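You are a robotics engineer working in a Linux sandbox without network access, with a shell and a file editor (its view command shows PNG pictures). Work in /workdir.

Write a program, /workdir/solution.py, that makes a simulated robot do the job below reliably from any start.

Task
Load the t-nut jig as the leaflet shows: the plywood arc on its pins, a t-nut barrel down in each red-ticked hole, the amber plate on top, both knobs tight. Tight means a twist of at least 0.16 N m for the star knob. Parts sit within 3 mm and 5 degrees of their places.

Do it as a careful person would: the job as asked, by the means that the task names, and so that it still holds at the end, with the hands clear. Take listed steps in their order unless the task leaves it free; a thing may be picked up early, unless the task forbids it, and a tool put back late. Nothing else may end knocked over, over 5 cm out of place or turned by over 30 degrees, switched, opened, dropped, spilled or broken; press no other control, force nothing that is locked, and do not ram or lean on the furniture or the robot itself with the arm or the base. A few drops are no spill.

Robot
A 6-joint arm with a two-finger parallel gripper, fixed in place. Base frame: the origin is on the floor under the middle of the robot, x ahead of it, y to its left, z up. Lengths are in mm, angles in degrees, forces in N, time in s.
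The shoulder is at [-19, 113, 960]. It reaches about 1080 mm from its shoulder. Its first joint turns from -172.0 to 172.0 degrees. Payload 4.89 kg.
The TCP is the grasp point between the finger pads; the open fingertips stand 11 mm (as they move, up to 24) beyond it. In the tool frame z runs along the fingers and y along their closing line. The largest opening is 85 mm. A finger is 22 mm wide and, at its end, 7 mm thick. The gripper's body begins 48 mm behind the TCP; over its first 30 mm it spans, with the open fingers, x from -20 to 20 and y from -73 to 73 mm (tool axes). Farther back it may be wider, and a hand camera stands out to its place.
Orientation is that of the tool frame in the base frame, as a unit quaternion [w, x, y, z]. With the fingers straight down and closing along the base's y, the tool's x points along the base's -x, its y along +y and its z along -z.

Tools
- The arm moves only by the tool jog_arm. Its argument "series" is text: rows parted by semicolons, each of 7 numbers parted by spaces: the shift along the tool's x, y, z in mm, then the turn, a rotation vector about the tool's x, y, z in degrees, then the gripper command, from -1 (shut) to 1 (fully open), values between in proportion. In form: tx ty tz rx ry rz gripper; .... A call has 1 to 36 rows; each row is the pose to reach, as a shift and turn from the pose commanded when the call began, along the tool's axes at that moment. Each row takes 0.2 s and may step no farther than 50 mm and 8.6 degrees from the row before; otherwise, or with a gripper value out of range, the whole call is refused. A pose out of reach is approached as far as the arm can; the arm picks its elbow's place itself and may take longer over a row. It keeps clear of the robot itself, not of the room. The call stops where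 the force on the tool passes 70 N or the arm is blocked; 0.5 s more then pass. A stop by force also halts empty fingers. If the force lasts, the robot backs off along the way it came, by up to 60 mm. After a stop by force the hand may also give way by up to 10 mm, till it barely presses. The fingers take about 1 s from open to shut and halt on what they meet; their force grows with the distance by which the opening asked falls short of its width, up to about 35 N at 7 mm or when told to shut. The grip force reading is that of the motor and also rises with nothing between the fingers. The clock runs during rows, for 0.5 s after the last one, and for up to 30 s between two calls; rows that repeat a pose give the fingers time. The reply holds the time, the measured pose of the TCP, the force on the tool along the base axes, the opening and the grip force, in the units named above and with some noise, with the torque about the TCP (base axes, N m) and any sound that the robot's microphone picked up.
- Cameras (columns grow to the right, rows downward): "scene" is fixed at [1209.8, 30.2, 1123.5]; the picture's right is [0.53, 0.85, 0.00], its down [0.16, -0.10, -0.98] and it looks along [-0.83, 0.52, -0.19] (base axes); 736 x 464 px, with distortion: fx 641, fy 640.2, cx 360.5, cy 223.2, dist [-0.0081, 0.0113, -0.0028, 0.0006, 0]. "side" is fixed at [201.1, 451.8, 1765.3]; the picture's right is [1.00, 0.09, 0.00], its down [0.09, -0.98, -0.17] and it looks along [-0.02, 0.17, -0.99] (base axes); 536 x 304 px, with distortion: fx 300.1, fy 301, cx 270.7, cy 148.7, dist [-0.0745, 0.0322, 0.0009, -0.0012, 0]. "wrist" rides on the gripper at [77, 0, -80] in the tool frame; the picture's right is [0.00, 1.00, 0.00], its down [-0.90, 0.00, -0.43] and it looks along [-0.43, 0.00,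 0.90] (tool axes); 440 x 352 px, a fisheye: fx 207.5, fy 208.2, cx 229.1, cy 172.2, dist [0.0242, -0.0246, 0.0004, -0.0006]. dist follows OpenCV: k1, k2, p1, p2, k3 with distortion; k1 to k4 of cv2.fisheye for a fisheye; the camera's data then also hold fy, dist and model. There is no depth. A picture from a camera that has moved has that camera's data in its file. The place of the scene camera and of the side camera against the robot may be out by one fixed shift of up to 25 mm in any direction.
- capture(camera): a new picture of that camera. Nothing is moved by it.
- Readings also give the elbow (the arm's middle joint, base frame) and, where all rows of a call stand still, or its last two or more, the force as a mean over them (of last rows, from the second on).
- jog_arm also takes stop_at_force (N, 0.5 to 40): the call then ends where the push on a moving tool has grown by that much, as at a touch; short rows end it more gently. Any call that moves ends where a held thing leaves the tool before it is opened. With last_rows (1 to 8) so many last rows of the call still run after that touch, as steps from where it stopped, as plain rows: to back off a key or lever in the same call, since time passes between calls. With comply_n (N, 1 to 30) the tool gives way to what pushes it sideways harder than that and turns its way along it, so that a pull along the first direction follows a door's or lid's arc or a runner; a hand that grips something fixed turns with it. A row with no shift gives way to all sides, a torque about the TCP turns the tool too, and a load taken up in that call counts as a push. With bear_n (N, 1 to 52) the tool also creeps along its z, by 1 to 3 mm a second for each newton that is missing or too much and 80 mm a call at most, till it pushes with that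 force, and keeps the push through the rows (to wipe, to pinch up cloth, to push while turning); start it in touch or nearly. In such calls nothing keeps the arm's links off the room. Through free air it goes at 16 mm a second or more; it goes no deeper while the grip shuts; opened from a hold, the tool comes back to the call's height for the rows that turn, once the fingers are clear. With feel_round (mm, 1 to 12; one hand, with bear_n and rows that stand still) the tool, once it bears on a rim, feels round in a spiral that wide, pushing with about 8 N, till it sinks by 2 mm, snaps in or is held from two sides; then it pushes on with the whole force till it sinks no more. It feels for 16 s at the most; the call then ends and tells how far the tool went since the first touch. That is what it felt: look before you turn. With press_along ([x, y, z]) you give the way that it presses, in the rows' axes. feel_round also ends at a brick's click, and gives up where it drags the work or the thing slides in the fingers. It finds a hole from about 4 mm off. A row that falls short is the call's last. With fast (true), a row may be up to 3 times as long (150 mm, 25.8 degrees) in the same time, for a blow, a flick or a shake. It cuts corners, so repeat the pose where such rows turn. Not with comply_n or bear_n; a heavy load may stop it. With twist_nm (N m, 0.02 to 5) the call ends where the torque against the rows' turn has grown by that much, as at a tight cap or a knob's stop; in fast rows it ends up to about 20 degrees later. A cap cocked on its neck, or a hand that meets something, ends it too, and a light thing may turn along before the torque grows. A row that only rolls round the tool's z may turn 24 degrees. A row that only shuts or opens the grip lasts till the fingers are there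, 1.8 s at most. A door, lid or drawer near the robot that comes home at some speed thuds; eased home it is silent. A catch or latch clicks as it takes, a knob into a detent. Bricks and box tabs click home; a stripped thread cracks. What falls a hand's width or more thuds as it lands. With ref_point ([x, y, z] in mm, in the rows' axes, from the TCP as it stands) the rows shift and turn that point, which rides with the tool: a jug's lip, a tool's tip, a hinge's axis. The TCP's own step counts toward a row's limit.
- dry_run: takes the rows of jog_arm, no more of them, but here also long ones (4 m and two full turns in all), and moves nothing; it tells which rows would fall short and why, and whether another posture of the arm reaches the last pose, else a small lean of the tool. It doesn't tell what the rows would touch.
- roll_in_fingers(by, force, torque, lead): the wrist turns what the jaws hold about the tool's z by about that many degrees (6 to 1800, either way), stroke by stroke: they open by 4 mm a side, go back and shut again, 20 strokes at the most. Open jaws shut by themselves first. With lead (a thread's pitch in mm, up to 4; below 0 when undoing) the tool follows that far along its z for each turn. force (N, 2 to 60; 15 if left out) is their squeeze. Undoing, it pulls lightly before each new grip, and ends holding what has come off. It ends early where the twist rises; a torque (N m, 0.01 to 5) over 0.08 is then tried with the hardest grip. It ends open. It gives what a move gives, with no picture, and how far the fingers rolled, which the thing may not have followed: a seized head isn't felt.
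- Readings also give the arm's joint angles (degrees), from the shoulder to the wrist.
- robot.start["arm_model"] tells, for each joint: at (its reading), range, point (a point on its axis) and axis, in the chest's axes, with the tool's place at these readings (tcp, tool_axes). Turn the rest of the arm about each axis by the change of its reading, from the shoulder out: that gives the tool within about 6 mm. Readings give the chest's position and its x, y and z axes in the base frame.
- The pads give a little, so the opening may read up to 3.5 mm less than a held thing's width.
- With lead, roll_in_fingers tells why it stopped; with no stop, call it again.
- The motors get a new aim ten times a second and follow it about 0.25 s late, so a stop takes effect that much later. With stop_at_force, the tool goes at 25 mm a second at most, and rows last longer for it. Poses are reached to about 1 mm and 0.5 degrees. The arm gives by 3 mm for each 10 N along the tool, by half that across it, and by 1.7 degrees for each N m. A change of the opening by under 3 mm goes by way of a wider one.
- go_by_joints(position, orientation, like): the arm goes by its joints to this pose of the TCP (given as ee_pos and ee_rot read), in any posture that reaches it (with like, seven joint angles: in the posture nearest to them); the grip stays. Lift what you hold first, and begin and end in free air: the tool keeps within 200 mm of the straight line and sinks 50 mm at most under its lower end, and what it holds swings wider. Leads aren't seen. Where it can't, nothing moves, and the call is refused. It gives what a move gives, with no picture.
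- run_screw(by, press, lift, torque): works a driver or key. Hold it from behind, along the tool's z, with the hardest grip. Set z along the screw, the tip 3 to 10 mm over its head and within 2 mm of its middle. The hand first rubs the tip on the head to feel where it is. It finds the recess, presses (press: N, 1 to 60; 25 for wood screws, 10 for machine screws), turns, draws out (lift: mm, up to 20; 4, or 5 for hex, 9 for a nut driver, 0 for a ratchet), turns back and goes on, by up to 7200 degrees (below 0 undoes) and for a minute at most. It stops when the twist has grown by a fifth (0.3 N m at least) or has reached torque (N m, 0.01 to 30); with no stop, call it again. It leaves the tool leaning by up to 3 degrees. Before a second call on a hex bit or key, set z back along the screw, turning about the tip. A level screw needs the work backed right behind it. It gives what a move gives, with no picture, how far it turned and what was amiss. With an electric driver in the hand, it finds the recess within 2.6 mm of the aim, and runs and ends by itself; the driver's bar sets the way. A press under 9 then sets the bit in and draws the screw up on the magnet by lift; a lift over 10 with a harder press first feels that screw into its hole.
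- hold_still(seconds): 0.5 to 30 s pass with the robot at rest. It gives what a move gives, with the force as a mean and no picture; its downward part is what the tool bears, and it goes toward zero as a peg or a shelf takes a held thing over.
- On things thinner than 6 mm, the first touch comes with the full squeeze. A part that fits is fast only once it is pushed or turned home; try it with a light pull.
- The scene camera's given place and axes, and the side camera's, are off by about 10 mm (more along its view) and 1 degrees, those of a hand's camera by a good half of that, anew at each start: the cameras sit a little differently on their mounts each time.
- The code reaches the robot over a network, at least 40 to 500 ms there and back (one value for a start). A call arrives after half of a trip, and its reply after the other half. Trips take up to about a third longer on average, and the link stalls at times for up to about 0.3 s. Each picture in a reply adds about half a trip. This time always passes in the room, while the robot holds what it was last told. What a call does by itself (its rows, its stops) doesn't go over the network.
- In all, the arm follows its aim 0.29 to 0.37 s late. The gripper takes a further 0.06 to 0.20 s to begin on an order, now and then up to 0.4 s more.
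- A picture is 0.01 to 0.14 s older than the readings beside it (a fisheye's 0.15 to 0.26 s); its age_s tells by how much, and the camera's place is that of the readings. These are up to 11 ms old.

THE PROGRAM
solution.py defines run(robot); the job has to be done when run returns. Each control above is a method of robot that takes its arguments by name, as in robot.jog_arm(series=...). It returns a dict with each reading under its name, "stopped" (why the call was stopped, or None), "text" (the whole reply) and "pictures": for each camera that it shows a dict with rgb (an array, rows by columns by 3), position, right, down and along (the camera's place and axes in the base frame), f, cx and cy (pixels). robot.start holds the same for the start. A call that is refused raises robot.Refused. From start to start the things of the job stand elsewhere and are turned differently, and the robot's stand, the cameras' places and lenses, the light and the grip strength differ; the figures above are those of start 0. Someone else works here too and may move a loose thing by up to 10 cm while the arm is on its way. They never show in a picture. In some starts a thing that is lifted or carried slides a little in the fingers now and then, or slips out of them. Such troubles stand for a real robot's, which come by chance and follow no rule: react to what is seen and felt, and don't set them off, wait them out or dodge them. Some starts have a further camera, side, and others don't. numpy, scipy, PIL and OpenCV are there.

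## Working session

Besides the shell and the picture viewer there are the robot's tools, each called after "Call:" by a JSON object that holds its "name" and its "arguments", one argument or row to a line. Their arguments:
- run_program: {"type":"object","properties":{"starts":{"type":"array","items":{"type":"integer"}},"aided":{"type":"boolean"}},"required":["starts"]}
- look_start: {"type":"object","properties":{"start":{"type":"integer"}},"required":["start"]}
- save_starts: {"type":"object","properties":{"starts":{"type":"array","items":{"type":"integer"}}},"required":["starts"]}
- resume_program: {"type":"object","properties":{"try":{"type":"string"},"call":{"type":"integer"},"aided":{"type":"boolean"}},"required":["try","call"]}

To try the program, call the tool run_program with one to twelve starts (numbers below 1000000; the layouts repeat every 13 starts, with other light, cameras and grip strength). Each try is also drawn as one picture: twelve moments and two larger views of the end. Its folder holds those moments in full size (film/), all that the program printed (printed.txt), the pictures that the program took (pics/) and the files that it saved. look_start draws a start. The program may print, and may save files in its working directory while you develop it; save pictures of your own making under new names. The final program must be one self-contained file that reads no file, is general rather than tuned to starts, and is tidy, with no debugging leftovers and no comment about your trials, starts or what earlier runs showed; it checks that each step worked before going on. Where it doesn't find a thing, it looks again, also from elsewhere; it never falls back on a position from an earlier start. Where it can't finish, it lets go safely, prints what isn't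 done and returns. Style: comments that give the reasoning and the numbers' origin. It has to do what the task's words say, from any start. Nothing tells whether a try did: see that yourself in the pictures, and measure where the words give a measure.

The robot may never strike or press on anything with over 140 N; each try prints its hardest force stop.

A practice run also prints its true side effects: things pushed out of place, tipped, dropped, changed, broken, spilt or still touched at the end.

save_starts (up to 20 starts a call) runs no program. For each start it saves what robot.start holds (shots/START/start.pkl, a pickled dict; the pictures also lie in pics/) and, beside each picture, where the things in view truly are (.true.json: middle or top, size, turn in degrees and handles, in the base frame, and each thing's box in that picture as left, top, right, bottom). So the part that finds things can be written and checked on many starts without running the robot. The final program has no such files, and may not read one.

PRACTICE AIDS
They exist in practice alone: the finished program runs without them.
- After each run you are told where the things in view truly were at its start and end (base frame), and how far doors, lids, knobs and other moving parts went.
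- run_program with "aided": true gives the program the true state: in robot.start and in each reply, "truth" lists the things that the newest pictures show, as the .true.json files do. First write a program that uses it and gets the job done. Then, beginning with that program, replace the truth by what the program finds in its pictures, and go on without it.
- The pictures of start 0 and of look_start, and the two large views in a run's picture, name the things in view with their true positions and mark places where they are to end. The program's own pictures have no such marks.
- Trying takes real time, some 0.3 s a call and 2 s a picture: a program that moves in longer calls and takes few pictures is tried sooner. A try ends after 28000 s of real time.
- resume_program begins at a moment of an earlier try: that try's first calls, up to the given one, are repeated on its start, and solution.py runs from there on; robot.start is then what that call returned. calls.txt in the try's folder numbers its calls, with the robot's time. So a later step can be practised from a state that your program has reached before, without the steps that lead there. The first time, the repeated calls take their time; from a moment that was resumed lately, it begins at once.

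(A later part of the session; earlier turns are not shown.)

```bash
cd /workdir && cat parts/80_hand*; cat dev/trace.py; cat dev/brief.sh
```

```text
# ------------------------------------------------------------------------------------------------ handling the parts

def leaned(pose, degrees):
    """A pose with its top tipped toward the robot; a hand that leans so reaches 4 mm farther for each degree."""
    return Pose(pose.origin, from_rotvec(degrees * np.cross(unit(heading(pose.origin)), UP)) @ pose.axes)


class Hand:
    """Takes parts, sets them down and puts them into their seats."""

    def __init__(self, arm, scout):
        self.arm, self.scout, self.eye, self.space = arm, scout, scout.eye, scout.space
        self.part, self.held = None, None       # the part in the fingers, and its pose in the tool frame
        self.width = 0.0                        # what the fingers read as they took it
        self.tried = []                         # the tool poses of all grasps so far

    def hold(self, part, held):
        self.part, self.held = part, held
        self.space.load = None if part is None else np.array([held(part.shape).min(axis=0), held(part.shape).max(axis=0)]).T

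    def confirm(self, part):
        """Makes sure that a part still lies where it was measured; someone else may have moved it."""
        if part.strayed([self.eye.look()], part.pose, LYING)[1] > part.noise + 1.5:
            self.scout.empty.append(part.middle)
            raise Trouble('the %s is not where it was measured' % part.name)

    def plan(self, part, least=0.7):
        """The best grasp of a part. One that was tried at the same place before has failed, so others come first."""
        tried = [tool for tool in self.tried if apart(tool.origin, part.middle) < 100]

        def repeats(tool):
            return sum(np.linalg.norm(tool.origin - other.origin) < 2 and abs(tool.axes[:, 1] @ other.axes[:, 1]) > 0.99 for other in tried)

        options = [(penalty + 8 * repeats(tool), tool, opening) for penalty, tool, opening in part.grasps() if repeats(tool) < 2]
        return self.space.choose(options, but=part, least=least)

    def grasp(self, part, tool, opening):
        arm = self.arm
        self.tried.append(tool)
        self.space.travel(backed(tool, HOVER), opening)
        self.confirm(part)
        pads = np.array([0, 0, finger_reach(part.span) - 4])
        if arm.ease(tool(pads) - arm.axes @ pads, step=3.0, stop_at_force=6):
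            raise Trouble('the fingers met something beside the %s' % part.name)
        self.confirm(part)
        # The closing pads centre the part between them and square it to themselves.
        planned, (x, _, z) = tool.inverse().times(part.pose), arm.tool.local(part.pose.origin)
        self.width = arm.grip(0)
        # A part that lies askew may turn as the pads close, which does no harm: it is then set down.
        if not (part.stem_width if part.askew else part.span) - 4 < self.width < part.span + 4:
            raise Trouble('the fingers did not close on the %s' % part.name)
        self.space.parts.remove(part)
        self.hold(part, Pose([x, planned.origin[1], z], planned.axes))

    def lift(self):
        """Empty fingers slide off along their pads. A load goes straight up, and gives way to what it brushes."""
        arm = self.arm
        above = raised(arm.tool, HOVER) if self.part else backed(arm.tool, HOVER)
        if arm.posture(above, bend=5.0) is not None:
            arm.ease(above.origin, step=5.0, comply_n=4 if self.part else 20)

    def release(self, opening):
        """Opens the fingers and draws them up. The part is entered as it was let go."""
        part = self.part
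        part.pose = self.arm.tool.times(self.held)
        self.arm.grip(opening)
        self.hold(None, None)
        self.space.parts.append(part)
        self.lift()
        return part

    def take_any(self, parts):
        """Lifts the first of these parts that the fingers have room at, and returns it; None if there is none."""
        for part in parts:
            try:
                grasp = self.plan(part)
            except Trouble:
                continue
            self.grasp(part, *grasp)
            self.lift()
            return part
        return None

    def fetch(self, kind):
        """Ends with a part of this kind upright in an upright hand. One that is hemmed in is pushed free, or else
        its nearest loose neighbour is moved away."""
        space = self.space

        def order(part):        # what lies on the jig is in the way, and goes first
            return 10 * part.tilt + apart(part.middle, self.arm.chest) - 3000 * (part.bottom > space.floor + 6)

        for _ in range(8):
            loose = sorted(space.known(kind, seated=False), key=order)
            if not loose:
                raise Trouble('no %s was found' % kind.name)
            part = self.take_any(loose)
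            if part and not part.askew and abs(upright_lean(self.held.axes[:, 2])) < 5:
                return
            if part is None and self.shove(loose[0]):
                continue
            part = part or self.take_any(space.neighbours(loose[0]))
            if part is None:
                raise Trouble('the fingers find no room at the %s' % kind.name)
            self.set_down()
            self.find_again(part)
        raise Trouble('the %s cannot be taken upright' % kind.name)

    def find_again(self, part):
        """Measures a part that the hand has just left, and that may have settled or toppled."""
        place = part.pose.origin if isinstance(part, Slab) else part.middle
        part.pose = level(at_height(place, part.bottom), part.pose.yaw)
        if not self.scout.measure(part):
            raise Trouble('the %s did not stay where it was left' % part.name)

    def shove(self, part):
        """Pushes a part that lies too close to something with the shut fingers, just as far as makes room to take it.
        Returns False if there is no way to."""
        arm, space, start = self.arm, self.space, part.pose
        low = max(part.bottom, space.floor)
        clearance, options = self.scout.clearance(part, low + 3), []
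        needed = min(clearance(part.points).min(), 3.0) - 2.0
        for bearing in start.yaw + np.arange(0, 360, 90 if isinstance(part, Slab) else 30):
            frame, ahead = level(at_height(part.middle, low + 3 + finger_reach(0)), bearing), unit(bearing)
            local = frame.local(part.points)
            rear = local[np.abs(local[:, 1]) < 11, 0].min()
            # The pair of fingers is 15 mm thick and 22 mm wide; its wide side pushes straighter.
            pushers = [(2 * (half > 8), Pose(frame([rear - half - 4, 0, 0]), hand_pose(bearing + yaw)), 0.0)
                       for yaw, half in ((90, 7.5), (-90, 7.5), (0, 11.0), (180, 11.0))]
            with contextlib.suppress(Trouble):
                tool, _ = space.choose(pushers, least=1.5)
                for distance in range(15, 151, 15):
                    end = Pose(tool.origin + (distance + 4) * ahead, tool.axes)
                    part.pose = Pose(start.origin + distance * ahead, start.axes)
                    if clearance(part.points).min() < needed:
                        break
                    space.choose([(0, end, 0.0)], but=part, least=1.5)
                    with contextlib.suppress(Trouble):
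                        self.plan(part, least=4.5)
                        options.append((distance, tool, end, part.pose))
                        break
            part.pose = start
        if not options:
            return False
        _, tool, end, goal = min(options, key=lambda option: option[0])
        space.travel(raised(tool, HOVER), 0.0)
        self.confirm(part)
        if arm.ease(tool.origin, step=3.0, stop_at_force=6) or arm.ease(end.origin, step=4.0, stop_at_force=12):
            raise Trouble('the %s does not slide' % part.name)
        arm.ease(arm.tcp + 3 * directions(tool.origin - end.origin))
        self.lift()
        part.pose = goal
        self.find_again(part)
        return True

    def landing_lean(self):
        """The lean that brings the held part nearest to upright while it still meets the bench 2 mm before the hand.
        A part that is let go any higher swings down between the opening pads."""
        points, boxes = self.held(self.part.shape), hand_boxes(self.width) + HAND_REAR
        for lean in np.linspace(np.clip(upright_lean(self.held.axes[:, 2]), *LEANS), 0, 30):
            hand = Pose([0, 0, 0], hand_pose(0, lean))
            if hand(points)[:, 2].min() < underside(hand, boxes) - 2:
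                break
        return lean

    def set_down(self):
        """Stands the held part on a free spot in easy reach, as upright as the hand's lean allows."""
        arm, space, part, grid = self.arm, self.space, self.part, self.scout.grid
        spots = grid.points()[::16, ::16][grid.x[::16, ::16] < 360]
        spots = spots[np.linalg.norm((spots - arm.chest)[:, :2], axis=1) < 900]
        lean, clearance, options = self.landing_lean(), self.scout.clearance(None, space.floor), []
        for yaw in self.scout.jig.yaw + np.arange(0, 360, 30):
            hand = Pose([0, 0, 0], hand_pose(yaw, lean))
            points = hand(self.held(part.shape))
            lowest = min(points[:, 2].min(), underside(hand, hand_boxes(self.width)) - 2)
            tcps = spots - at_height(points.mean(axis=0), lowest)
            options += [(apart(tcp, arm.tcp) / 200 + max(0, 50 - room) / 5, Pose(tcp, hand.axes), part.span + 10)
                        for tcp, room in zip(tcps, clearance(tcps[:, None] + points[::5]).min(axis=1)) if room > 6]
        tool, opening = space.choose(options, least=4)
        space.travel(raised(tool, HOVER))
        if not arm.ease(tool.origin + 4 * UP, step=3.0, stop_at_force=6):
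            arm.ease(tool.origin - 2 * UP, step=1.0, stop_at_force=3)
        self.release(opening)

    def over(self, part, held, seat):
        """The tool pose and the opening that suit a part in its seat best."""
        seats = [(lean, leaned(seat, lean).nudged([0, 0, 0, 0, 0, yaw])) for lean in part.leans for yaw in part.turns]
        return self.space.choose([(2 * lean + penalty, pose.times(held.inverse()), part.span + margin)
                                  for lean, pose in seats for penalty, margin in ((0, 10), (1.5, 6))], but=part)

    def present(self, seat, tolerance):
        """Brings the held part over its seat and checks how it sits in the fingers: it may have slid.
        Returns the opening to let go with."""
        arm, part = self.arm, self.part
        for _ in range(3):
            tool, opening = self.over(part, self.held, seat)
            self.space.travel(raised(tool, part.entry + 20))
            found, shift = part.strayed([self.eye.look()], arm.tool.times(self.held), HELD)
            if shift < tolerance:
                return opening
            if found is None or isinstance(part, Knob):     # a knob must be on the wrist's axis to be turned
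                break
            self.hold(part, arm.tool.inverse().times(found))
        raise Trouble('the %s has slid in the fingers' % part.name)

    def insert(self, seat):
        """Lowers the held part into its seat. Where it lands on a rim instead, it is tried again a little to the side,
        and a smaller shift in the fingers is believed. Returns the opening to let go with."""
        arm, part = self.arm, self.part
        for tolerance, offsets in ((2, np.zeros((2, 3))), (1, circle(0.8, 6)), (1, circle(1.6, 10))):
            opening = self.present(seat, tolerance * part.noise)
            for place in seat.origin + offsets:
                arm.ease(place + (part.entry + 2.5) * UP - arm.axes @ self.held.origin, step=3.0, stop_at_force=10)
                arm.ease(place - 2.5 * UP - arm.axes @ self.held.origin, step=1.0, comply_n=2, stop_at_force=6)
                if arm.tool(self.held.origin)[2] < seat.origin[2] + 2.5:
                    return opening
                arm.ease(arm.tcp + 2.5 * UP)
            self.lift()
        raise Trouble('the %s does not go into its seat' % part.name)

    def tighten(self):
        """Runs the held knob down its stud (5.6 turns of 1.25 mm) till it takes 0.3 N m, about twice what is asked."""
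        arm = self.arm
        for _ in range(5):
            stopped = arm.read(arm.robot.roll_in_fingers(by=1800, force=20, torque=0.3, lead=1.25))['stopped']
            arm.aim, arm.aim_axes, arm.opening = arm.tcp, arm.axes, arm.width
            if stopped and 'rose to the torque' in stopped:
                return
        raise Trouble('the knob does not get tight')

    def put(self, kind, seat):
        """Puts a part of this kind into its seat, unless a mishap has left one there, and returns it."""
        loose = self.space.known(kind, seated=False)
        if kind is not Knob:
            for part in loose:
                if part.at(seat):
                    return part
            self.fetch(kind)
            return self.release(self.insert(seat))
        # A knob on the stud may have taken the thread, so it is never pulled at.
        started = [knob for knob in loose if any(knob.at(raised(seat, height)) for height in (0, 3.5, THREAD))]
        if started:
            knob = started[0]
            nominal = knob.pinch(knob.head, hand_pose(knob.pose.yaw), knob.span, knob.depth).inverse().times(knob.pose)
            self.grasp(knob, *self.over(knob, nominal, Pose(at_height(seat.origin, knob.pose.origin[2]))))
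        else:
            self.fetch(Knob)
            self.insert(raised(seat, THREAD))
        self.tighten()
        return self.release(self.arm.opening)

    def free(self):
        """After a trouble: sets down what the fingers still hold, and draws them clear."""
        arm = self.arm
        arm.rest()
        if self.part and arm.width > max(self.width - 6, 3) and arm.opening == 0:
            self.lift()
            self.set_down()
        else:
            self.hold(None, None)
            arm.grip(min(arm.width + 8, 85.0))
            self.lift()


# ---- dev only: records pictures, truth and a trace
import pickle, time, traceback
np.set_printoptions(suppress=True,linewidth=170,precision=2)
TAG=[]; T0=time.time(); STATE={}; TR=open('trace.txt','w'); SPY=[]; NP=[0]
def tr(*a): print(' '*len(TAG),*a,file=TR,flush=True)
class Spy:
    def __init__(s,robot): s._r=robot; s.last=robot.start; s.truth=robot.start.get('truth'); s.n=0; SPY.append(s)
    def __getattr__(s,k):
        f=getattr(s._r,k)
        if not callable(f) or k=='Refused': return f
        def g(**kw):
            r=f(**kw); s.n+=1
            if k=='capture':
                s.truth=r.get('truth'); pic=r['pictures'][kw['camera']]
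                e=dict(tag='/'.join(TAG),call=s.n,pos=s.last['ee_pos'],rot=s.last['ee_rot'],w=s.last['gripper_width'],pic=pic,truth=s.truth,cam=kw['camera'],state=dict(STATE))
                with open('log.pkls','ab') as fh: pickle.dump(e,fh)
                tr('#%d pic %d'%(s.n,NP[0])); NP[0]+=1
            elif 'ee_pos' in r:
                s.last=r
                if k!='hold_still':
                    w,x,y,z=r['ee_rot']; R=Rotation.from_quat([x,y,z,w]).as_matrix(); o={a:b for a,b in kw.items() if a!='series'}
                    tr('#%d %s t%.0f'%(s.n,k[:4],r['t']),np.array(r['ee_pos']),'yaw %.2f lean %.2f side %.2f w %.1f'%(heading(R[:,1])+90,np.degrees(np.arctan2(R[2,0],-R[2,2])),np.degrees(np.arcsin(R[2,1])),r['gripper_width']),'F',np.array(r['contact_force']),'rows',kw.get('series','').count(';')+1,o or '',(r['stopped'] or '')[:110],r.get('sounds') or r.get('sound') or '')
                if r.get('stopped') and 'as was asked' not in r['stopped'] or 'sound' in r['text'].lower(): tr('TEXT',r['text'][:300].replace('\n',' | '),'...',r['text'][-300:].replace('\n',' | '))
            return r
        return g
def desc(v):
    if isinstance(v,Part): return '%s@%s/%d%s'%(type(v).__name__,v.middle,v.tilt,' s%.2f'%v.score if hasattr(v,'score') else '')
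    if isinstance(v,Pose): return 'P(%s rv%s)'%(v.origin,rotvec(v.axes))
    if isinstance(v,type): return v.__name__
    if isinstance(v,(list,tuple)): return '['+' '.join(desc(x) for x in v[:3])+']'
    if isinstance(v,View): return 'V'
    if isinstance(v,float): return '%.2f'%v
    return str(v)[:60]
def true_of(part,place):
    T=[t for t in SPY[0].truth or [] if {'Arc':'plywood arc','Plate':'amber','Knob':'star knob','Nut':'long t-nut'}[type(part).__name__] in t['name']]
    if not T: return ''
    t=min(T,key=lambda t:np.linalg.norm(place-t['centre'])); return 'TRUE %s yaw %s tilt %s'%(t['centre'],t['yaw'],t['tilt'])
def watch(cls,name,quiet=False):
    f=getattr(cls,name)
    def g(self,*a,**k):
        t=time.time()
        if isinstance(self,Scout): STATE.update(mount=self.eye.mount,jig=(self.jig.origin,self.jig.yaw))
        if not quiet: tr('>',name,' '.join(desc(x) for x in a))
        TAG.append(name)
        try: r=f(self,*a,**k)
        except Trouble as e: TAG.pop(); tr('<!',name,e); raise
        TAG.pop()
        extra=''
        if name=='strayed': extra='of %s rel %s %s'%(desc(a[1]),desc(a[1].inverse().times(r[0])) if r[0] else '',true_of(self,a[1].origin))
        if name=='locate': extra=desc(self)+' yaw %.1f '%self.pose.yaw+true_of(self,self.middle)
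        if r is not None or time.time()-t>20: tr('<',name,desc(r),extra,'%.0fs'%(time.time()-t))
        return r
    setattr(cls,name,g)
for c in (Job,Hand,Scout):
    for n in dir(c):
        if n[0]!='_' and n not in ('hold','look_at','look_over','work','lift','sits','missing','clearance','landing_lean','over','plan','find_slabs','find_small_parts','ground','blank','take_any') and callable(getattr(c,n)): watch(c,n)
watch(Hand,'over',True); watch(Eye,'find_jig')
for c in (Part,Slab,Round):
    for n in ('strayed','locate'):
        if n in c.__dict__ and (c,n)!=(Part,'strayed') : watch(c,n,True)
Slab.strayed=Part.strayed; watch(Slab,'strayed',True)
for n in ('knobs','nuts'):
    def wrapf(f,n=n):
        def g(self,*a):
            r=f(self,*a); tr('CAND',n,' '.join('(%.0f,%.0f)'%(p[0],p[1]) for p in r)); return r
        return g
    setattr(Survey,n,wrapf(getattr(Survey,n)))
_trace=trace
def trace(*a):
    r=_trace(*a); tr('   share %.2f'%r[1]) if 'strayed' in TAG and a[2] is not knob_contour else None; return r
_run=run
def run(robot):
    try: _run(Spy(robot))
    except Exception: tr(traceback.format_exc()); print(traceback.format_exc()[-900:])
    print('real %.0f sim %.0f pics %d'%(time.time()-T0,SPY[0].last['t'],NP[0]))
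#!/bin/sh
# brief.sh run : the trace without moves and routine lines
grep -v "^ *#" runs/$1/trace.txt | grep -v "share\|> confirm\|> release\|> measure\|< measure\|find_again\|> present\|< present\|< over\|> insert\|< insert\|> overview\|> fetch\|> put\|< put\|> free\|TEXT\|locate True Knob.*/0 s[5-9].*tilt 0\|<! put\|<! fetch" | sed 's/^ *//; s/ rv\[[^]]*\]//g; s/  */ /g' | cut -c1-${2:-170}
```

Call:
{"name": "run_program", "arguments": {
  "starts": [39,40,41,42,43,46,48,49],
  "aided": true
}}

```text
start 39: the program ran to its end; ended at 1086 s after 446 calls; force stops 0; side effects: none; picture: runs/018_start39/film.png
truly, at the start (base frame, mm): drilled plywood arc middle [-5.0, 595.0, 747.0], turned 5.0 degrees; long t-nut middle [152.0, 571.0, 747.0], turned 85.0 degrees; long t-nut middle [102.0, 555.0, 748.0], turned 55.0 degrees; long t-nut middle [108.0, 621.0, 748.0], turned 160.0 degrees; long t-nut middle [164.0, 535.0, 747.0], turned 126.0 degrees; long t-nut middle [-25.0, 679.0, 748.0], turned 130.0 degrees; long t-nut middle [112.0, 859.0, 748.0], turned -41.0 degrees; amber pressure plate middle [301.0, 565.0, 745.0], turned 177.0 degrees; star knob middle [475.0, 862.0, 753.0], turned -97.0 degrees; star knob middle [192.0, 645.0, 753.0], turned 15.0 degrees; black spacer middle [580.0, 661.0, 765.0], turned 0.0 degrees; end bushing middle [580.0, 709.0, 767.0], turned 0.0 degrees; middle bushing middle [580.0, 757.0, 770.0], turned 0.0 degrees; left peg board middle [580.0, 733.0, 760.0], turned 0.0 degrees; purple pen blank middle [580.0, 805.0, 784.0], turned 0.0 degrees
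truly, at the end (base frame, mm): drilled plywood arc middle [150.0, 764.0, 765.0], turned 0.0 degrees; long t-nut middle [205.0, 776.0, 774.0], turned 126.0 degrees; long t-nut middle [104.0, 752.0, 774.0], turned 55.0 degrees; long t-nut middle [94.0, 775.0, 774.0], turned -168.0 degrees; long t-nut middle [195.0, 752.0, 774.0], turned 176.0 degrees; long t-nut middle [150.0, 773.0, 774.0], turned 113.0 degrees; long t-nut middle [150.0, 799.0, 774.0], turned -56.0 degrees; amber pressure plate middle [150.0, 773.0, 786.0], turned 180.0 degrees; star knob middle [266.0, 773.0, 805.0], turned -88.0 degrees; star knob middle [34.0, 773.0, 805.0], turned 48.0 degrees; t-nut board middle [-85.0, 788.0, 749.0], turned 0.0 degrees; leaflet middle [269.0, 1035.0, 873.0], turned 9.0 degrees
real 1853 sim 1086 pics 115

start 40: the program ran to its end; ended at 2199 s after 1237 calls; force stops 0; side effects: none; picture: runs/018_start40/film.png
truly, at the start (base frame, mm): drilled plywood arc middle [481.0, 458.0, 747.0], turned -40.0 degrees; long t-nut middle [680.0, 585.0, 748.0], turned -34.0 degrees; long t-nut middle [423.0, 564.0, 748.0], turned 107.0 degrees; long t-nut middle [512.0, 505.0, 748.0], turned 95.0 degrees; long t-nut middle [471.0, 422.0, 747.0], turned -76.0 degrees; long t-nut middle [517.0, 335.0, 748.0], turned 84.0 degrees; long t-nut middle [467.0, 546.0, 748.0], turned 170.0 degrees; amber pressure plate middle [737.0, 196.0, 745.0], turned -30.0 degrees; star knob middle [950.0, 244.0, 753.0], turned 24.0 degrees; star knob middle [961.0, 345.0, 753.0], turned -137.0 degrees
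truly, at the end (base frame, mm): drilled plywood arc middle [717.0, 434.0, 765.0], turned -45.0 degrees; long t-nut middle [725.0, 441.0, 774.0], turned -48.0 degrees; long t-nut middle [677.0, 457.0, 774.0], turned 77.0 degrees; long t-nut middle [687.0, 481.0, 774.0], turned 111.0 degrees; long t-nut middle [742.0, 458.0, 774.0], turned -106.0 degrees; long t-nut middle [741.0, 393.0, 774.0], turned 169.0 degrees; long t-nut middle [683.0, 517.0, 771.0], turned 173.0 degrees; amber pressure plate middle [737.0, 196.0, 745.0], turned -30.0 degrees; star knob middle [950.0, 244.0, 753.0], turned 24.0 degrees; star knob middle [961.0, 345.0, 753.0], turned -137.0 degrees; t-nut board middle [568.0, 617.0, 749.0], turned -45.0 degrees; leaflet middle [798.0, 657.0, 873.0], turned -48.0 degrees
Looking again: the plywood arc has slid in the fingers.
Looking again: the held thing left the tool.
Looking again: the fingers met something beside the t-nut.
Looking again: the fingers find no room at the t-nut.
Looking again: the fingers find no room at the t-nut.
Looking again: the fingers find no room at the t-nut.
Looking again: the fingers find no room at the t-nut.
Looking again: the fingers find no room at the t-nut.
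Looking again: the fingers find no room at the t-nut.
Looking again: the fingers find no room at the t-nut.
Looking again: the fingers find no room at the t-nut.
Not finished: the t-nut could not be loaded. Still to be loaded: 1 x t-nut, 1 x amber plate, 2 x star knob.
real 3572 sim 2199 pics 361

start 41: the program ran to its end; ended at 1466 s after 662 calls; force stops 0; side effects: none; picture: runs/018_start41/film.png
truly, at the start (base frame, mm): drilled plywood arc middle [128.0, 680.0, 747.0], turned 1.0 degrees; long t-nut middle [341.0, 636.0, 748.0], turned -61.0 degrees; long t-nut middle [15.0, 844.0, 748.0], turned -176.0 degrees; long t-nut middle [180.0, 578.0, 748.0], turned -98.0 degrees; long t-nut middle [316.0, 564.0, 748.0], turned 176.0 degrees; long t-nut middle [247.0, 886.0, 748.0], turned 160.0 degrees; long t-nut middle [352.0, 720.0, 748.0], turned 42.0 degrees; amber pressure plate middle [562.0, 628.0, 745.0], turned 4.0 degrees; star knob middle [571.0, 843.0, 753.0], turned -9.0 degrees; star knob middle [615.0, 771.0, 753.0], turned 103.0 degrees
truly, at the end (base frame, mm): drilled plywood arc middle [350.0, 814.0, 765.0], turned 0.0 degrees; long t-nut middle [350.0, 824.0, 774.0], turned 8.0 degrees; long t-nut middle [395.0, 802.0, 774.0], turned 154.0 degrees; long t-nut middle [304.0, 802.0, 774.0], turned -97.0 degrees; long t-nut middle [294.0, 825.0, 774.0], turned -127.0 degrees; long t-nut middle [405.0, 825.0, 774.0], turned 128.0 degrees; long t-nut middle [350.0, 849.0, 774.0], turned 55.0 degrees; amber pressure plate middle [350.0, 823.0, 786.0], turned -180.0 degrees; star knob middle [466.0, 823.0, 805.0], turned 3.0 degrees; star knob middle [234.0, 823.0, 805.0], turned 151.0 degrees; t-nut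 board middle [115.0, 838.0, 749.0], turned 0.0 degrees; leaflet middle [436.0, 1056.0, 873.0], turned -3.0 degrees
Looking again: the held thing left the tool.
Looking again: the held thing left the tool.
Looking again: the arm fell short of its aim.
real 2340 sim 1466 pics 176

start 42: the program ran to its end; ended at 986 s after 409 calls; force stops 0; side effects: none; picture: runs/018_start42/film.png
truly, at the start (base frame, mm): drilled plywood arc middle [648.0, 226.0, 747.0], turned -95.0 degrees; long t-nut middle [724.0, 225.0, 748.0], turned -151.0 degrees; long t-nut middle [576.0, 162.0, 748.0], turned -12.0 degrees; long t-nut middle [982.0, 316.0, 748.0], turned 12.0 degrees; long t-nut middle [598.0, 75.0, 748.0], turned -39.0 degrees; long t-nut middle [836.0, 385.0, 748.0], turned 14.0 degrees; long t-nut middle [682.0, 140.0, 748.0], turned -37.0 degrees; amber pressure plate middle [687.0, -155.0, 745.0], turned -66.0 degrees; star knob middle [888.0, -185.0, 753.0], turned -1.0 degrees; star knob middle [830.0, -237.0, 753.0], turned 140.0 degrees
truly, at the end (base frame, mm): drilled plywood arc middle [814.0, 50.0, 765.0], turned -90.0 degrees; long t-nut middle [849.0, 50.0, 774.0], turned -166.0 degrees; long t-nut middle [802.0, 96.0, 774.0], turned -11.0 degrees; long t-nut middle [825.0, -5.0, 774.0], turned -16.0 degrees; long t-nut middle [826.0, 106.0, 774.0], turned -24.0 degrees; long t-nut middle [802.0, 5.0, 774.0], turned -15.0 degrees; long t-nut middle [824.0, 50.0, 774.0], turned -52.0 degrees; amber pressure plate middle [824.0, 51.0, 786.0], turned 90.0 degrees; star knob middle [823.0, -66.0, 805.0], turned 17.0 degrees; star knob middle [823.0, 166.0, 805.0], turned 166.0 degrees; t-nut board middle [838.0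, 285.0, 749.0], turned -90.0 degrees; leaflet middle [1069.0, 58.0, 873.0], turned -98.0 degrees
real 1699 sim 986 pics 103

start 43: the program ran to its end; ended at 1420 s after 592 calls; force stops 0; side effects: none; picture: runs/018_start43/film.png
truly, at the start (base frame, mm): drilled plywood arc middle [645.0, -332.0, 747.0], turned -139.0 degrees; long t-nut middle [730.0, -449.0, 747.0], turned -97.0 degrees; long t-nut middle [600.0, -248.0, 748.0], turned 156.0 degrees; long t-nut middle [479.0, -361.0, 748.0], turned -30.0 degrees; long t-nut middle [851.0, -287.0, 748.0], turned -77.0 degrees; long t-nut middle [800.0, -274.0, 748.0], turned 117.0 degrees; long t-nut middle [706.0, -541.0, 748.0], turned 29.0 degrees; amber pressure plate middle [344.0, -593.0, 745.0], turned -163.0 degrees; star knob middle [475.0, -736.0, 753.0], turned 144.0 degrees; star knob middle [386.0, -779.0, 753.0], turned -13.0 degrees; black spacer middle [234.0, -771.0, 765.0], turned -135.0 degrees; end bushing middle [268.0, -805.0, 767.0], turned -135.0 degrees; left peg board middle [285.0, -822.0, 760.0], turned -135.0 degrees
truly, at the end (base frame, mm): drilled plywood arc middle [611.0, -540.0, 765.0], turned -135.0 degrees; long t-nut middle [658.0, -509.0, 774.0], turned 142.0 degrees; long t-nut middle [635.0, -499.0, 774.0], turned -32.0 degrees; long t-nut middle [571.0, -564.0, 774.0], turned -107.0 degrees; long t-nut middle [618.0, -547.0, 774.0], turned 87.0 degrees; long t-nut middle [636.0, -565.0, 774.0], turned 30.0 degrees; amber pressure plate middle [617.0, -547.0, 786.0], turned -135.0 degrees; star knob middle [535.0, -629.0, 805.0], turned 153.0 degrees; star knob middle [699.0, -465.0, 805.0], turned 33.0 degrees; t-nut board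 middle [794.0, -391.0, 749.0], turned -135.0 degrees; leaflet middle [769.0, -764.0, 873.0], turned -125.0 degrees
Looking again: the t-nut is not where it was measured.
Looking again: the star knob has slid in the fingers.
real 2199 sim 1420 pics 158

start 46: the program ran to its end; ended at 1023 s after 423 calls; force stops 0; side effects: none; picture: runs/018_start46/film.png
truly, at the start (base frame, mm): drilled plywood arc middle [128.0, 599.0, 747.0], turned -13.0 degrees; long t-nut middle [-88.0, 884.0, 748.0], turned 17.0 degrees; long t-nut middle [134.0, 846.0, 748.0], turned -88.0 degrees; long t-nut middle [-142.0, 699.0, 748.0], turned 132.0 degrees; long t-nut middle [213.0, 874.0, 748.0], turned 40.0 degrees; long t-nut middle [97.0, 666.0, 748.0], turned -140.0 degrees; long t-nut middle [345.0, 687.0, 748.0], turned -137.0 degrees; amber pressure plate middle [451.0, 648.0, 745.0], turned 179.0 degrees; star knob middle [439.0, 838.0, 753.0], turned -29.0 degrees; star knob middle [502.0, 770.0, 753.0], turned 122.0 degrees
truly, at the end (base frame, mm): drilled plywood arc middle [200.0, 764.0, 765.0], turned 0.0 degrees; long t-nut middle [246.0, 752.0, 774.0], turned 3.0 degrees; long t-nut middle [200.0, 799.0, 774.0], turned -89.0 degrees; long t-nut middle [145.0, 775.0, 774.0], turned 132.0 degrees; long t-nut middle [256.0, 775.0, 774.0], turned 40.0 degrees; long t-nut middle [154.0, 752.0, 774.0], turned -139.0 degrees; long t-nut middle [200.0, 773.0, 774.0], turned -149.0 degrees; amber pressure plate middle [200.0, 773.0, 786.0], turned 180.0 degrees; star knob middle [316.0, 773.0, 805.0], turned -13.0 degrees; star knob middle [84.0, 773.0, 805.0], turned 154.0 degrees; t-nut board middle [-35.0, 788.0, 749.0], turned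 0.0 degrees; leaflet middle [217.0, 1012.0, 873.0], turned 0.0 degrees
Looking again: the amber plate is not where it was measured.
real 1698 sim 1023 pics 114

start 48: the program ran to its end; ended at 985 s after 409 calls; force stops 0; side effects: none; picture: runs/018_start48/film.png
truly, at the start (base frame, mm): drilled plywood arc middle [43.0, 593.0, 747.0], turned 180.0 degrees; long t-nut middle [275.0, 503.0, 748.0], turned 129.0 degrees; long t-nut middle [201.0, 816.0, 748.0], turned -135.0 degrees; long t-nut middle [138.0, 680.0, 748.0], turned -10.0 degrees; long t-nut middle [190.0, 549.0, 748.0], turned -78.0 degrees; long t-nut middle [133.0, 510.0, 748.0], turned -20.0 degrees; long t-nut middle [152.0, 765.0, 747.0], turned 66.0 degrees; amber pressure plate middle [505.0, 541.0, 745.0], turned -10.0 degrees; star knob middle [496.0, 752.0, 753.0], turned -155.0 degrees; star knob middle [471.0, 631.0, 753.0], turned 23.0 degrees; t-nut board middle [65.0, 738.0, 749.0], turned 0.0 degrees
truly, at the end (base frame, mm): drilled plywood arc middle [300.0, 714.0, 765.0], turned 0.0 degrees; long t-nut middle [245.0, 726.0, 774.0], turned 173.0 degrees; long t-nut middle [345.0, 702.0, 774.0], turned -149.0 degrees; long t-nut middle [300.0, 749.0, 774.0], turned 65.0 degrees; long t-nut middle [300.0, 724.0, 774.0], turned -93.0 degrees; long t-nut middle [254.0, 702.0, 774.0], turned -21.0 degrees; amber pressure plate middle [300.0, 723.0, 786.0], turned 0.0 degrees; star knob middle [416.0, 723.0, 805.0], turned -150.0 degrees; star knob middle [184.0, 723.0, 805.0], turned 15.0 degrees; t-nut board middle [65.0, 738.0, 749.0], turned 0.0 degrees; leaflet middle [276.0, 964.0, 873.0], turned 1.0 degrees
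real 1661 sim 985 pics 104

start 49: the program ran to its end; ended at 2332 s after 886 calls; force stops 0; side effects: none; picture: runs/018_start49/film.png
truly, at the start (base frame, mm): drilled plywood arc middle [86.0, 615.0, 747.0], turned -7.0 degrees; long t-nut middle [-89.0, 832.0, 748.0], turned -169.0 degrees; long t-nut middle [57.0, 887.0, 748.0], turned 151.0 degrees; long t-nut middle [241.0, 857.0, 748.0], turned 109.0 degrees; long t-nut middle [310.0, 626.0, 747.0], turned 163.0 degrees; long t-nut middle [-85.0, 790.0, 748.0], turned -175.0 degrees; long t-nut middle [102.0, 842.0, 748.0], turned 101.0 degrees; amber pressure plate middle [440.0, 597.0, 745.0], turned 5.0 degrees; star knob middle [566.0, 812.0, 753.0], turned -100.0 degrees; star knob middle [499.0, 730.0, 753.0], turned 162.0 degrees; black spacer middle [680.0, 661.0, 765.0], turned 0.0 degrees
truly, at the end (base frame, mm): drilled plywood arc middle [250.0, 764.0, 765.0], turned 0.0 degrees; long t-nut middle [194.0, 775.0, 774.0], turned -154.0 degrees; long t-nut middle [249.0, 799.0, 774.0], turned 136.0 degrees; long t-nut middle [296.0, 752.0, 774.0], turned 109.0 degrees; long t-nut middle [305.0, 775.0, 774.0], turned 99.0 degrees; long t-nut middle [204.0, 752.0, 774.0], turned 23.0 degrees; long t-nut middle [249.0, 774.0, 774.0], turned 87.0 degrees; amber pressure plate middle [250.0, 773.0, 786.0], turned 0.0 degrees; star knob middle [366.0, 773.0, 805.0], turned -91.0 degrees; star knob middle [134.0, 773.0, 805.0], turned -177.0 degrees; t-nut board middle [15.0, 788.0, 749.0], turned 0.0 degrees; leaflet middle [204.0, 1040.0, 873.0], turned -6.0 degrees
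Looking again: the held thing left the tool.
Looking again: the star knob has slid in the fingers.
real 3656 sim 2332 pics 244
```

```bash
cd /workdir && sh dev/brief.sh 018_start40 200 | head -150
```

```text
> find_jig 
< find_jig P([715.27 431.34 739.62]) 66s
> load Arc P([715.27 431.34 757.62])
> take_stock 
> map_others <<run_path>.Survey object at 0x7f788629dd30> [[[573.92 488.09 757.62]
[771.65 289.85 757.62]
[856.61 374 [[394.27 474.49 754.62]
[401.31 474.99 754.62]
[408.38 475 [[606.54 235.28 749.62]
[836.74 101.98 749.62]
[865.8 152]
< locate True Arc@[480.8 457.65 746.83]/0 s1.00 yaw -40.4 TRUE [481.0, 458.0, 747.0] yaw -40.0 tilt 0 2s
< locate True Plate@[737.3 195.23 745. ]/0 s0.89 yaw -30.0 TRUE [737.0, 196.0, 745.0] yaw -30.0 tilt 0 0s
CAND knobs (950,244) (962,345) (619,534) (631,424) (610,445) (597,514) (639,557) (581,556) (653,403)
CAND nuts (469,548) (519,333) (425,565) (468,418) (680,585) (516,508) (634,251) (1108,158) (461,438) (454,534) (488,410) (477,528) (1038,533)
< locate True Nut@[467.44 545.31 747.21]/0 s51.76 yaw -1.5 TRUE [467.0, 546.0, 748.0] yaw 170.0 tilt 0 1s
< locate True Nut@[516.8 334.14 747.27]/180 s17.72 yaw -177.9 TRUE [517.0, 335.0, 748.0] yaw 84.0 tilt 180 1s
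< locate True Nut@[517.62 334.61 747.27]/180 s22.77 yaw -179.1 TRUE [517.0, 335.0, 748.0] yaw 84.0 tilt 180 3s
< locate True Nut@[423.46 563.1 747.04]/0 s50.10 yaw -0.6 TRUE [423.0, 564.0, 748.0] yaw 107.0 tilt 0 2s
< locate True Nut@[471. 421.13 746.69]/63 s36.67 yaw 41.8 TRUE [471.0, 422.0, 747.0] yaw -76.0 tilt 63 1s
< locate True Nut@[470.78 421.15 746.69]/63 s31.13 yaw 44.5 TRUE [471.0, 422.0, 747.0] yaw -76.0 tilt 63 3s
< locate True Nut@[679.92 584.18 747.12]/0 s50.13 yaw -0.3 TRUE [680.0, 585.0, 748.0] yaw -34.0 tilt 0 1s
< locate True Nut@[512.36 504.35 748.05]/0 s49.77 yaw -3.6 TRUE [512.0, 505.0, 748.0] yaw 95.0 tilt 0 4s
< take_stock True 388s
> grasp Arc@[480.8 457.65 746.83]/0 s1.00 P([529.97 410.7 760.16]) 75.00
< strayed [P([479.3 455.95 739.43]) 0.15] of P([479.28 455.87 739.33]) rel P([-0.03 0.07 0.11]) TRUE [481.0, 458.0, 747.0] yaw -40.0 tilt 0 0s
< strayed [P([479.37 455.82 739.37]) 0.13] of P([479.28 455.87 739.33]) rel P([0.11 0.02 0.05]) TRUE [481.0, 458.0, 747.0] yaw -40.0 tilt 0 0s
< grasp None 23s
< fetch None 28s
< strayed [None inf] of P([715.78 430.85 790.35]) rel TRUE [718.0, 434.0, 798.0] yaw -45.0 tilt 0 0s
<! present the plywood arc has slid in the fingers
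<! insert the plywood arc has slid in the fingers
> set_down 
< release Arc@[572.16 375.34 747.3 ]/0 s1.00 4s
< free None 24s
> take_stock 
< locate True Arc@[573.21 375.62 747.01]/0 s1.00 yaw -75.3 TRUE [573.0, 376.0, 747.0] yaw -75.0 tilt 0 2s
< locate True Plate@[737.25 194.89 744.93]/0 s0.88 yaw -30.1 TRUE [737.0, 196.0, 745.0] yaw -30.0 tilt 0 0s
CAND knobs (952,245) (962,345) (593,458) (617,439) (569,476) (638,418) (618,533) (597,512) (638,556) (659,396) (578,552)
CAND nuts (468,547) (518,334) (513,505) (425,565) (680,585) (467,419) (634,251) (844,136) (534,407) (411,549) (519,422) (1037,534) (1109,159) (528,490)
< locate True Nut@[467.44 545.41 747.22]/0 s48.05 yaw 0.4 TRUE [467.0, 546.0, 748.0] yaw 170.0 tilt 0 1s
< locate True Nut@[516.52 334.23 747.27]/180 s18.24 yaw -173.5 TRUE [517.0, 335.0, 748.0] yaw 84.0 tilt 180 2s
< locate True Nut@[517.69 334.43 747.27]/180 s22.59 yaw -178.3 TRUE [517.0, 335.0, 748.0] yaw 84.0 tilt 180 3s
< locate True Nut@[513.06 504.66 747.28]/0 s50.06 yaw -1.7 TRUE [512.0, 505.0, 748.0] yaw 95.0 tilt 0 2s
< locate True Nut@[423.49 562.97 747.25]/0 s48.63 yaw -1.3 TRUE [423.0, 564.0, 748.0] yaw 107.0 tilt 0 2s
< locate True Nut@[680.11 584.3 747.23]/0 s51.68 yaw -0.4 TRUE [680.0, 585.0, 748.0] yaw -34.0 tilt 0 2s
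< locate True Nut@[470.93 421.1 746.69]/63 s36.49 yaw 44.9 TRUE [471.0, 422.0, 747.0] yaw -76.0 tilt 63 2s
< locate True Nut@[470.97 420.87 746.69]/63 s26.74 yaw 44.5 TRUE [471.0, 422.0, 747.0] yaw -76.0 tilt 63 4s
< take_stock True 313s
> grasp Arc@[573.21 375.62 747.01]/0 s1.00 P([587.06 379.25 760.35]) 75.00
< strayed [P([570.96 374.71 739.49]) 0.32] of P([570.95 375.03 739.51]) rel P([ 0.31 -0.08 -0.02]) TRUE [573.0, 376.0, 747.0] yaw -75.0 tilt 0 0s
< strayed [P([571.11 374.9 739.56]) 0.21] of P([570.95 375.03 739.51]) rel P([0.16 0.12 0.05]) TRUE [573.0, 376.0, 747.0] yaw -75.0 tilt 0 0s
< fetch None 21s
< strayed [P([716.12 431.46 790.5 ]) 0.28] of P([715.88 431.52 790.48]) rel P([0.21 0.13 0.02]) TRUE [718.0, 434.0, 798.0] yaw -45.0 tilt 1 0s
< release Arc@[716.77 433.01 764.77]/0 s1.00 4s
< strayed [P([715.17 431.31 757.4 ]) 0.33] of P([715.27 431.34 757.62]) rel P([-0.05 -0.09 -0.22]) TRUE [717.0, 434.0, 765.0] yaw -45.0 tilt 0 1s
< load Arc@[716.92 432.99 765.12]/0 s1.00 849s
> load_nuts Arc@[716.92 432.99 765.12]/0 s1.00
> load Nut P([676.66 457.21 765.92])
> grasp Nut@[423.49 562.97 747.25]/0 s48.63 P([423.46 562.97 773.6 ]) 34.00
< strayed [P([423.75 563.21 739.58]) 0.38] of P([423.46 562.97 739.6 ]) rel P([ 0.28 0.24 -0.02]) TRUE [423.0, 564.0, 748.0] yaw 107.0 tilt 0 0s
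< strayed [P([423.47 563.17 739.54]) 0.22] of P([423.46 562.97 739.6 ]) rel P([ 0.01 0.2 -0.06]) TRUE [423.0, 564.0, 748.0] yaw 107.0 tilt 0 0s
< strayed [P([675.36 458.16 793.5 ]) 0.38] of P([675.45 457.88 793.4 ]) rel P([-0.22 0.2 0.1 ]) TRUE [676.0, 458.0, 801.0] yaw 77.0 tilt 0 0s
< release Nut@[676.85 457.28 773.65]/0 s48.63 6s
< strayed [P([677.16 456.44 766.22]) 0.96] of P([676.66 457.21 765.92]) rel P([ 0.89 -0.19 0.3 ]) TRUE [677.0, 457.0, 774.0] yaw 77.0 tilt 0 0s
< load Nut@[676.69 457.18 773.57]/0 s48.63 44s
> load Nut P([686.39 480.61 765.92])
> grasp Nut@[467.44 545.41 747.22]/0 s48.05 P([467.4 545.41 773.57]) 34.00
< strayed [P([467.54 545.43 739.52]) 0.15] of P([467.4 545.41 739.57]) rel P([ 0.14 0.01 -0.05]) TRUE [467.0, 546.0, 748.0] yaw 170.0 tilt 0 0s
< strayed [P([467.55 545.48 739.5 ]) 0.17] of P([467.4 545.41 739.57]) rel P([ 0.15 0.06 -0.07]) TRUE [467.0, 546.0, 748.0] yaw 170.0 tilt 0 0s
<! present the held thing left the tool
<! insert the held thing left the tool
> take_stock 
< locate True Plate@[737.41 195.06 744.99]/0 s0.86 yaw -30.0 TRUE [737.0, 196.0, 745.0] yaw -30.0 tilt 0 0s
CAND knobs (950,244) (961,346) (619,534) (634,422) (598,513) (612,443) (640,556) (578,555) (655,401)
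CAND nuts (517,333) (513,505) (680,585) (466,418) (684,514) (844,136) (1038,533) (688,565) (1109,159) (498,490) (660,578)
< locate True Nut@[516.99 334.02 747.27]/180 s20.45 yaw -167.2 TRUE [517.0, 335.0, 748.0] yaw 84.0 tilt 180 1s
< locate True Nut@[518.11 334.83 747.27]/180 s21.76 yaw -179.6 TRUE [517.0, 335.0, 748.0] yaw 84.0 tilt 180 2s
< locate True Nut@[512.72 504.48 747.13]/0 s49.32 yaw 0.4 TRUE [512.0, 505.0, 748.0] yaw 95.0 tilt 0 1s
< locate True Nut@[679.95 584.38 747.02]/0 s51.70 yaw -0.6 TRUE [680.0, 585.0, 748.0] yaw -34.0 tilt 0 1s
< locate True Nut@[471.08 421.23 746.69]/63 s37.16 yaw 45.1 TRUE [471.0, 422.0, 747.0] yaw -76.0 tilt 63 1s
< locate True Nut@[470.91 421.03 746.69]/63 s27.80 yaw 45.4 TRUE [471.0, 422.0, 747.0] yaw -76.0 tilt 63 3s
< locate True Nut@[685.52 516.63 767.99]/124 s21.21 yaw -112.1 TRUE [683.0, 517.0, 771.0] yaw 173.0 tilt 127 4s
< locate True Nut@[684.22 516.87 769.6 ]/125 s21.33 yaw -109.2 TRUE [683.0, 517.0, 771.0] yaw 173.0 tilt 127 7s
< take_stock True 285s
> grasp Nut@[684.22 516.87 769.6 ]/125 s21.33 P([686.03 522.08 784.34]) 34.00
< strayed [P([686.01 522.33 774.03]) 0.50] of P([686.26 522.76 774.03]) rel P([0.29 0.09 0.4 ]) TRUE [683.0, 517.0, 771.0] yaw 173.0 tilt 127 0s
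<! grasp the fingers met something beside the t-nut
> take_stock 
< locate True Plate@[737.4 195.05 744.93]/0 s0.93 yaw -30.0 TRUE [737.0, 196.0, 745.0] yaw -30.0 tilt 0 0s
CAND knobs (962,345) (952,243) (627,428) (618,533) (606,450) (648,407) (597,512) (638,556) (670,386)
CAND nuts (514,506) (517,333) (680,585) (468,418) (684,514) (634,251) (844,136) (1037,534) (1109,159) (512,485) (683,564) (1083,237) (660,578) (589,772)
< locate True Nut@[512.85 504.56 747.05]/0 s49.55 yaw -1.1 TRUE [512.0, 505.0, 748.0] yaw 95.0 tilt 0 1s
< locate True Nut@[517.48 334. 747.27]/180 s20.45 yaw -173.9 TRUE [517.0, 335.0, 748.0] yaw 84.0 tilt 180 1s
< locate True Nut@[517.83 334.75 747.27]/180 s21.63 yaw 179.9 TRUE [517.0, 335.0, 748.0] yaw 84.0 tilt 180 2s
< locate True Nut@[680. 584.02 747.13]/0 s54.95 yaw -0.2 TRUE [680.0, 585.0, 748.0] yaw -34.0 tilt 0 2s
< locate True Nut@[470.72 420.95 746.69]/63 s33.28 yaw 44.7 TRUE [471.0, 422.0, 747.0] yaw -76.0 tilt 63 1s
< locate True Nut@[470.99 420.76 746.69]/63 s28.81 yaw 44.5 TRUE [471.0, 422.0, 747.0] yaw -76.0 tilt 63 2s
< locate True Nut@[687.48 520.38 764.73]/176 s18.17 yaw -172.2 TRUE [683.0, 517.0, 771.0] yaw 173.0 tilt 127 2s
< locate True Nut@[683.51 516.87 770.51]/124 s23.67 yaw -115.0 TRUE [683.0, 517.0, 771.0] yaw 173.0 tilt 127 6s
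< take_stock True 291s
> grasp Nut@[512.85 504.56 747.05]/0 s49.55 P([512.81 504.56 773.41]) 34.00
< strayed [P([512.84 504.63 739.38]) 0.08] of P([512.81 504.56 739.4 ]) rel P([ 0.02 0.07 -0.02]) TRUE [512.0, 505.0, 748.0] yaw 95.0 tilt 0 0s
< strayed [P([512.91 504.68 739.36]) 0.16] of P([512.81 504.56 739.4 ]) rel P([ 0.09 0.12 -0.04]) TRUE [512.0, 505.0, 748.0] yaw 95.0 tilt 0 0s
< grasp None 27s
< fetch None 34s
< strayed [P([685.96 479.19 792.77]) 0.80] of P([686.06 479.86 792.7 ]) rel P([-0.27 -0.61 0.06]) TRUE [686.0, 480.0, 801.0] yaw 111.0 tilt 1 0s
< release Nut@[686.79 480.88 773.05]/0 s49.55 5s
< strayed [P([686.82 479.82 765.96]) 0.90] of P([686.39 480.61 765.92]) rel P([ 0.87 -0.25 0.04]) TRUE [687.0, 481.0, 774.0] yaw 111.0 tilt 0 0s
< load Nut@[686.41 480.58 773.57]/0 s49.55 694s
> load Nut P([724.24 440.29 765.92])
> grasp Nut@[680. 584.02 747.13]/0 s54.95 P([679.96 584.02 773.49]) 34.00
< strayed [P([680.02 584.21 739.4 ]) 0.22] of P([679.96 584.02 739.48]) rel P([ 0.06 0.19 -0.08]) TRUE [680.0, 585.0, 748.0] yaw -34.0 tilt 0 0s
< strayed [P([679.83 584.29 739.42]) 0.30] of P([679.96 584.02 739.48]) rel P([-0.13 0.26 -0.06]) TRUE [680.0, 585.0, 748.0] yaw -34.0 tilt 0 0s
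< grasp None 21s
< fetch None 28s
< strayed [P([725.21 439.84 792.07]) 0.75] of P([724.48 439.88 791.88]) rel P([0.72 0.14 0.19]) TRUE [725.0, 440.0, 800.0] yaw -49.0 tilt 2 0s
< release Nut@[724.16 440.7 773.33]/0 s54.95 6s
< strayed [P([724.47 440.75 765.97]) 0.52] of P([724.24 440.29 765.92]) rel P([-0.16 0.49 0.05]) TRUE [725.0, 441.0, 774.0] yaw -48.0 tilt 0 0s
< load Nut@[724.26 440.26 773.57]/0 s54.95 59s
> load Nut P([742.18 458.18 765.92])
> grasp Nut@[470.99 420.76 746.69]/63 s28.81 P([466.59 416.44 769.24]) 34.00
< strayed [P([474.97 426.03 743.18]) 1.00] of P([475.84 425.53 743.18]) rel P([-0.12 0.96 0.24]) TRUE [471.0, 422.0, 747.0] yaw -76.0 tilt 63 0s
< strayed [P([475.34 425.53 743.18]) 0.50] of P([475.84 425.53 743.18]) rel P([-0.16 0.35 0.32]) TRUE [471.0, 422.0, 747.0] yaw -76.0 tilt 63 0s
> set_down 
< release Nut@[439.34 444.48 758.18]/0 s28.81 4s
< locate True Nut@[450.52 450.12 746.69]/63 s18.40 yaw 90.2 TRUE [450.0, 451.0, 747.0] yaw -75.0 tilt 62 1s
< locate True Nut@[450.89 451.13 746.69]/63 s24.08 yaw -141.2 TRUE [450.0, 451.0, 747.0] yaw -75.0 tilt 62 2s
> grasp Nut@[450.89 451.13 746.69]/63 s24.08 P([460.88 459.17 768.07]) 34.00
< strayed [P([445.1 447.73 743.18]) 1.00] of P([445.6 446.87 743.18]) rel P([-0.07 -0.99 0.14]) TRUE [450.0, 451.0, 747.0] yaw -75.0 tilt 62 0s
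< strayed [P([445.1 447.73 743.18]) 1.00] of P([445.6 446.87 743.18]) rel P([-0.07 -0.99 0.14]) TRUE [450.0, 451.0, 747.0] yaw -75.0 tilt 62 0s
> set_down 
< release Nut@[473.4 477.84 747.92]/3 s24.08 4s
< locate True Nut@[473.5 476.7 747.45]/0 s49.61 yaw -0.5 TRUE [473.0, 477.0, 748.0] yaw -91.0 tilt 0 1s
> grasp Nut@[473.5 476.7 747.45]/0 s49.61 P([473.47 476.7 773.8 ]) 34.00
< strayed [P([473.55 476.71 739.74]) 0.10] of P([473.47 476.7 739.8 ]) rel P([ 0.08 0.02 -0.06]) TRUE [473.0, 477.0, 748.0] yaw -91.0 tilt 0 0s
< strayed [P([473.72 476.84 739.72]) 0.31] of P([473.47 476.7 739.8 ]) rel P([ 0.26 0.15 -0.08]) TRUE [473.0, 477.0, 748.0] yaw -91.0 tilt 0 0s
< fetch None 147s
< strayed [P([742.93 459.76 793.23]) 0.87] of P([742.13 460.09 793.2 ]) rel P([ 0.86 -0.11 0.03]) TRUE [742.0, 460.0, 801.0] yaw -106.0 tilt 1 0s
< release Nut@[742.03 458.07 773.55]/0 s49.61 5s
< strayed [P([742.39 457.79 766.06]) 0.47] of P([742.18 458.18 765.92]) rel P([ 0.43 -0.12 0.14]) TRUE [742.0, 458.0, 774.0] yaw -106.0 tilt 0 0s
< load Nut@[742.2 458.16 773.57]/0 s49.61 174s
> load Nut P([741.03 392.67 765.92])
> grasp Nut@[517.83 334.75 747.27]/180 s21.63 P([533.57 338.96 769.11]) 20.00
< strayed [P([518.86 336.48 754.92]) 2.00] of P([517.86 334.75 754.92]) rel P([-1. 1.73 0. ]) TRUE [517.0, 335.0, 748.0] yaw 84.0 tilt 180 0s
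< strayed [P([517.86 333.75 754.92]) 1.00] of P([517.86 334.75 754.92]) rel P([-0. -1. 0.]) TRUE [517.0, 335.0, 748.0] yaw 84.0 tilt 180 0s
> set_down 
< release Nut@[555.34 356.11 751.43]/91 s21.63 5s
< locate True Nut@[553.69 356.13 746.69]/63 s21.62 yaw -155.1 TRUE [553.0, 355.0, 747.0] yaw 133.0 tilt 63 1s
< locate True Nut@[554.03 354.82 746.69]/63 s22.38 yaw -154.6 TRUE [553.0, 355.0, 747.0] yaw 133.0 tilt 63 2s
```

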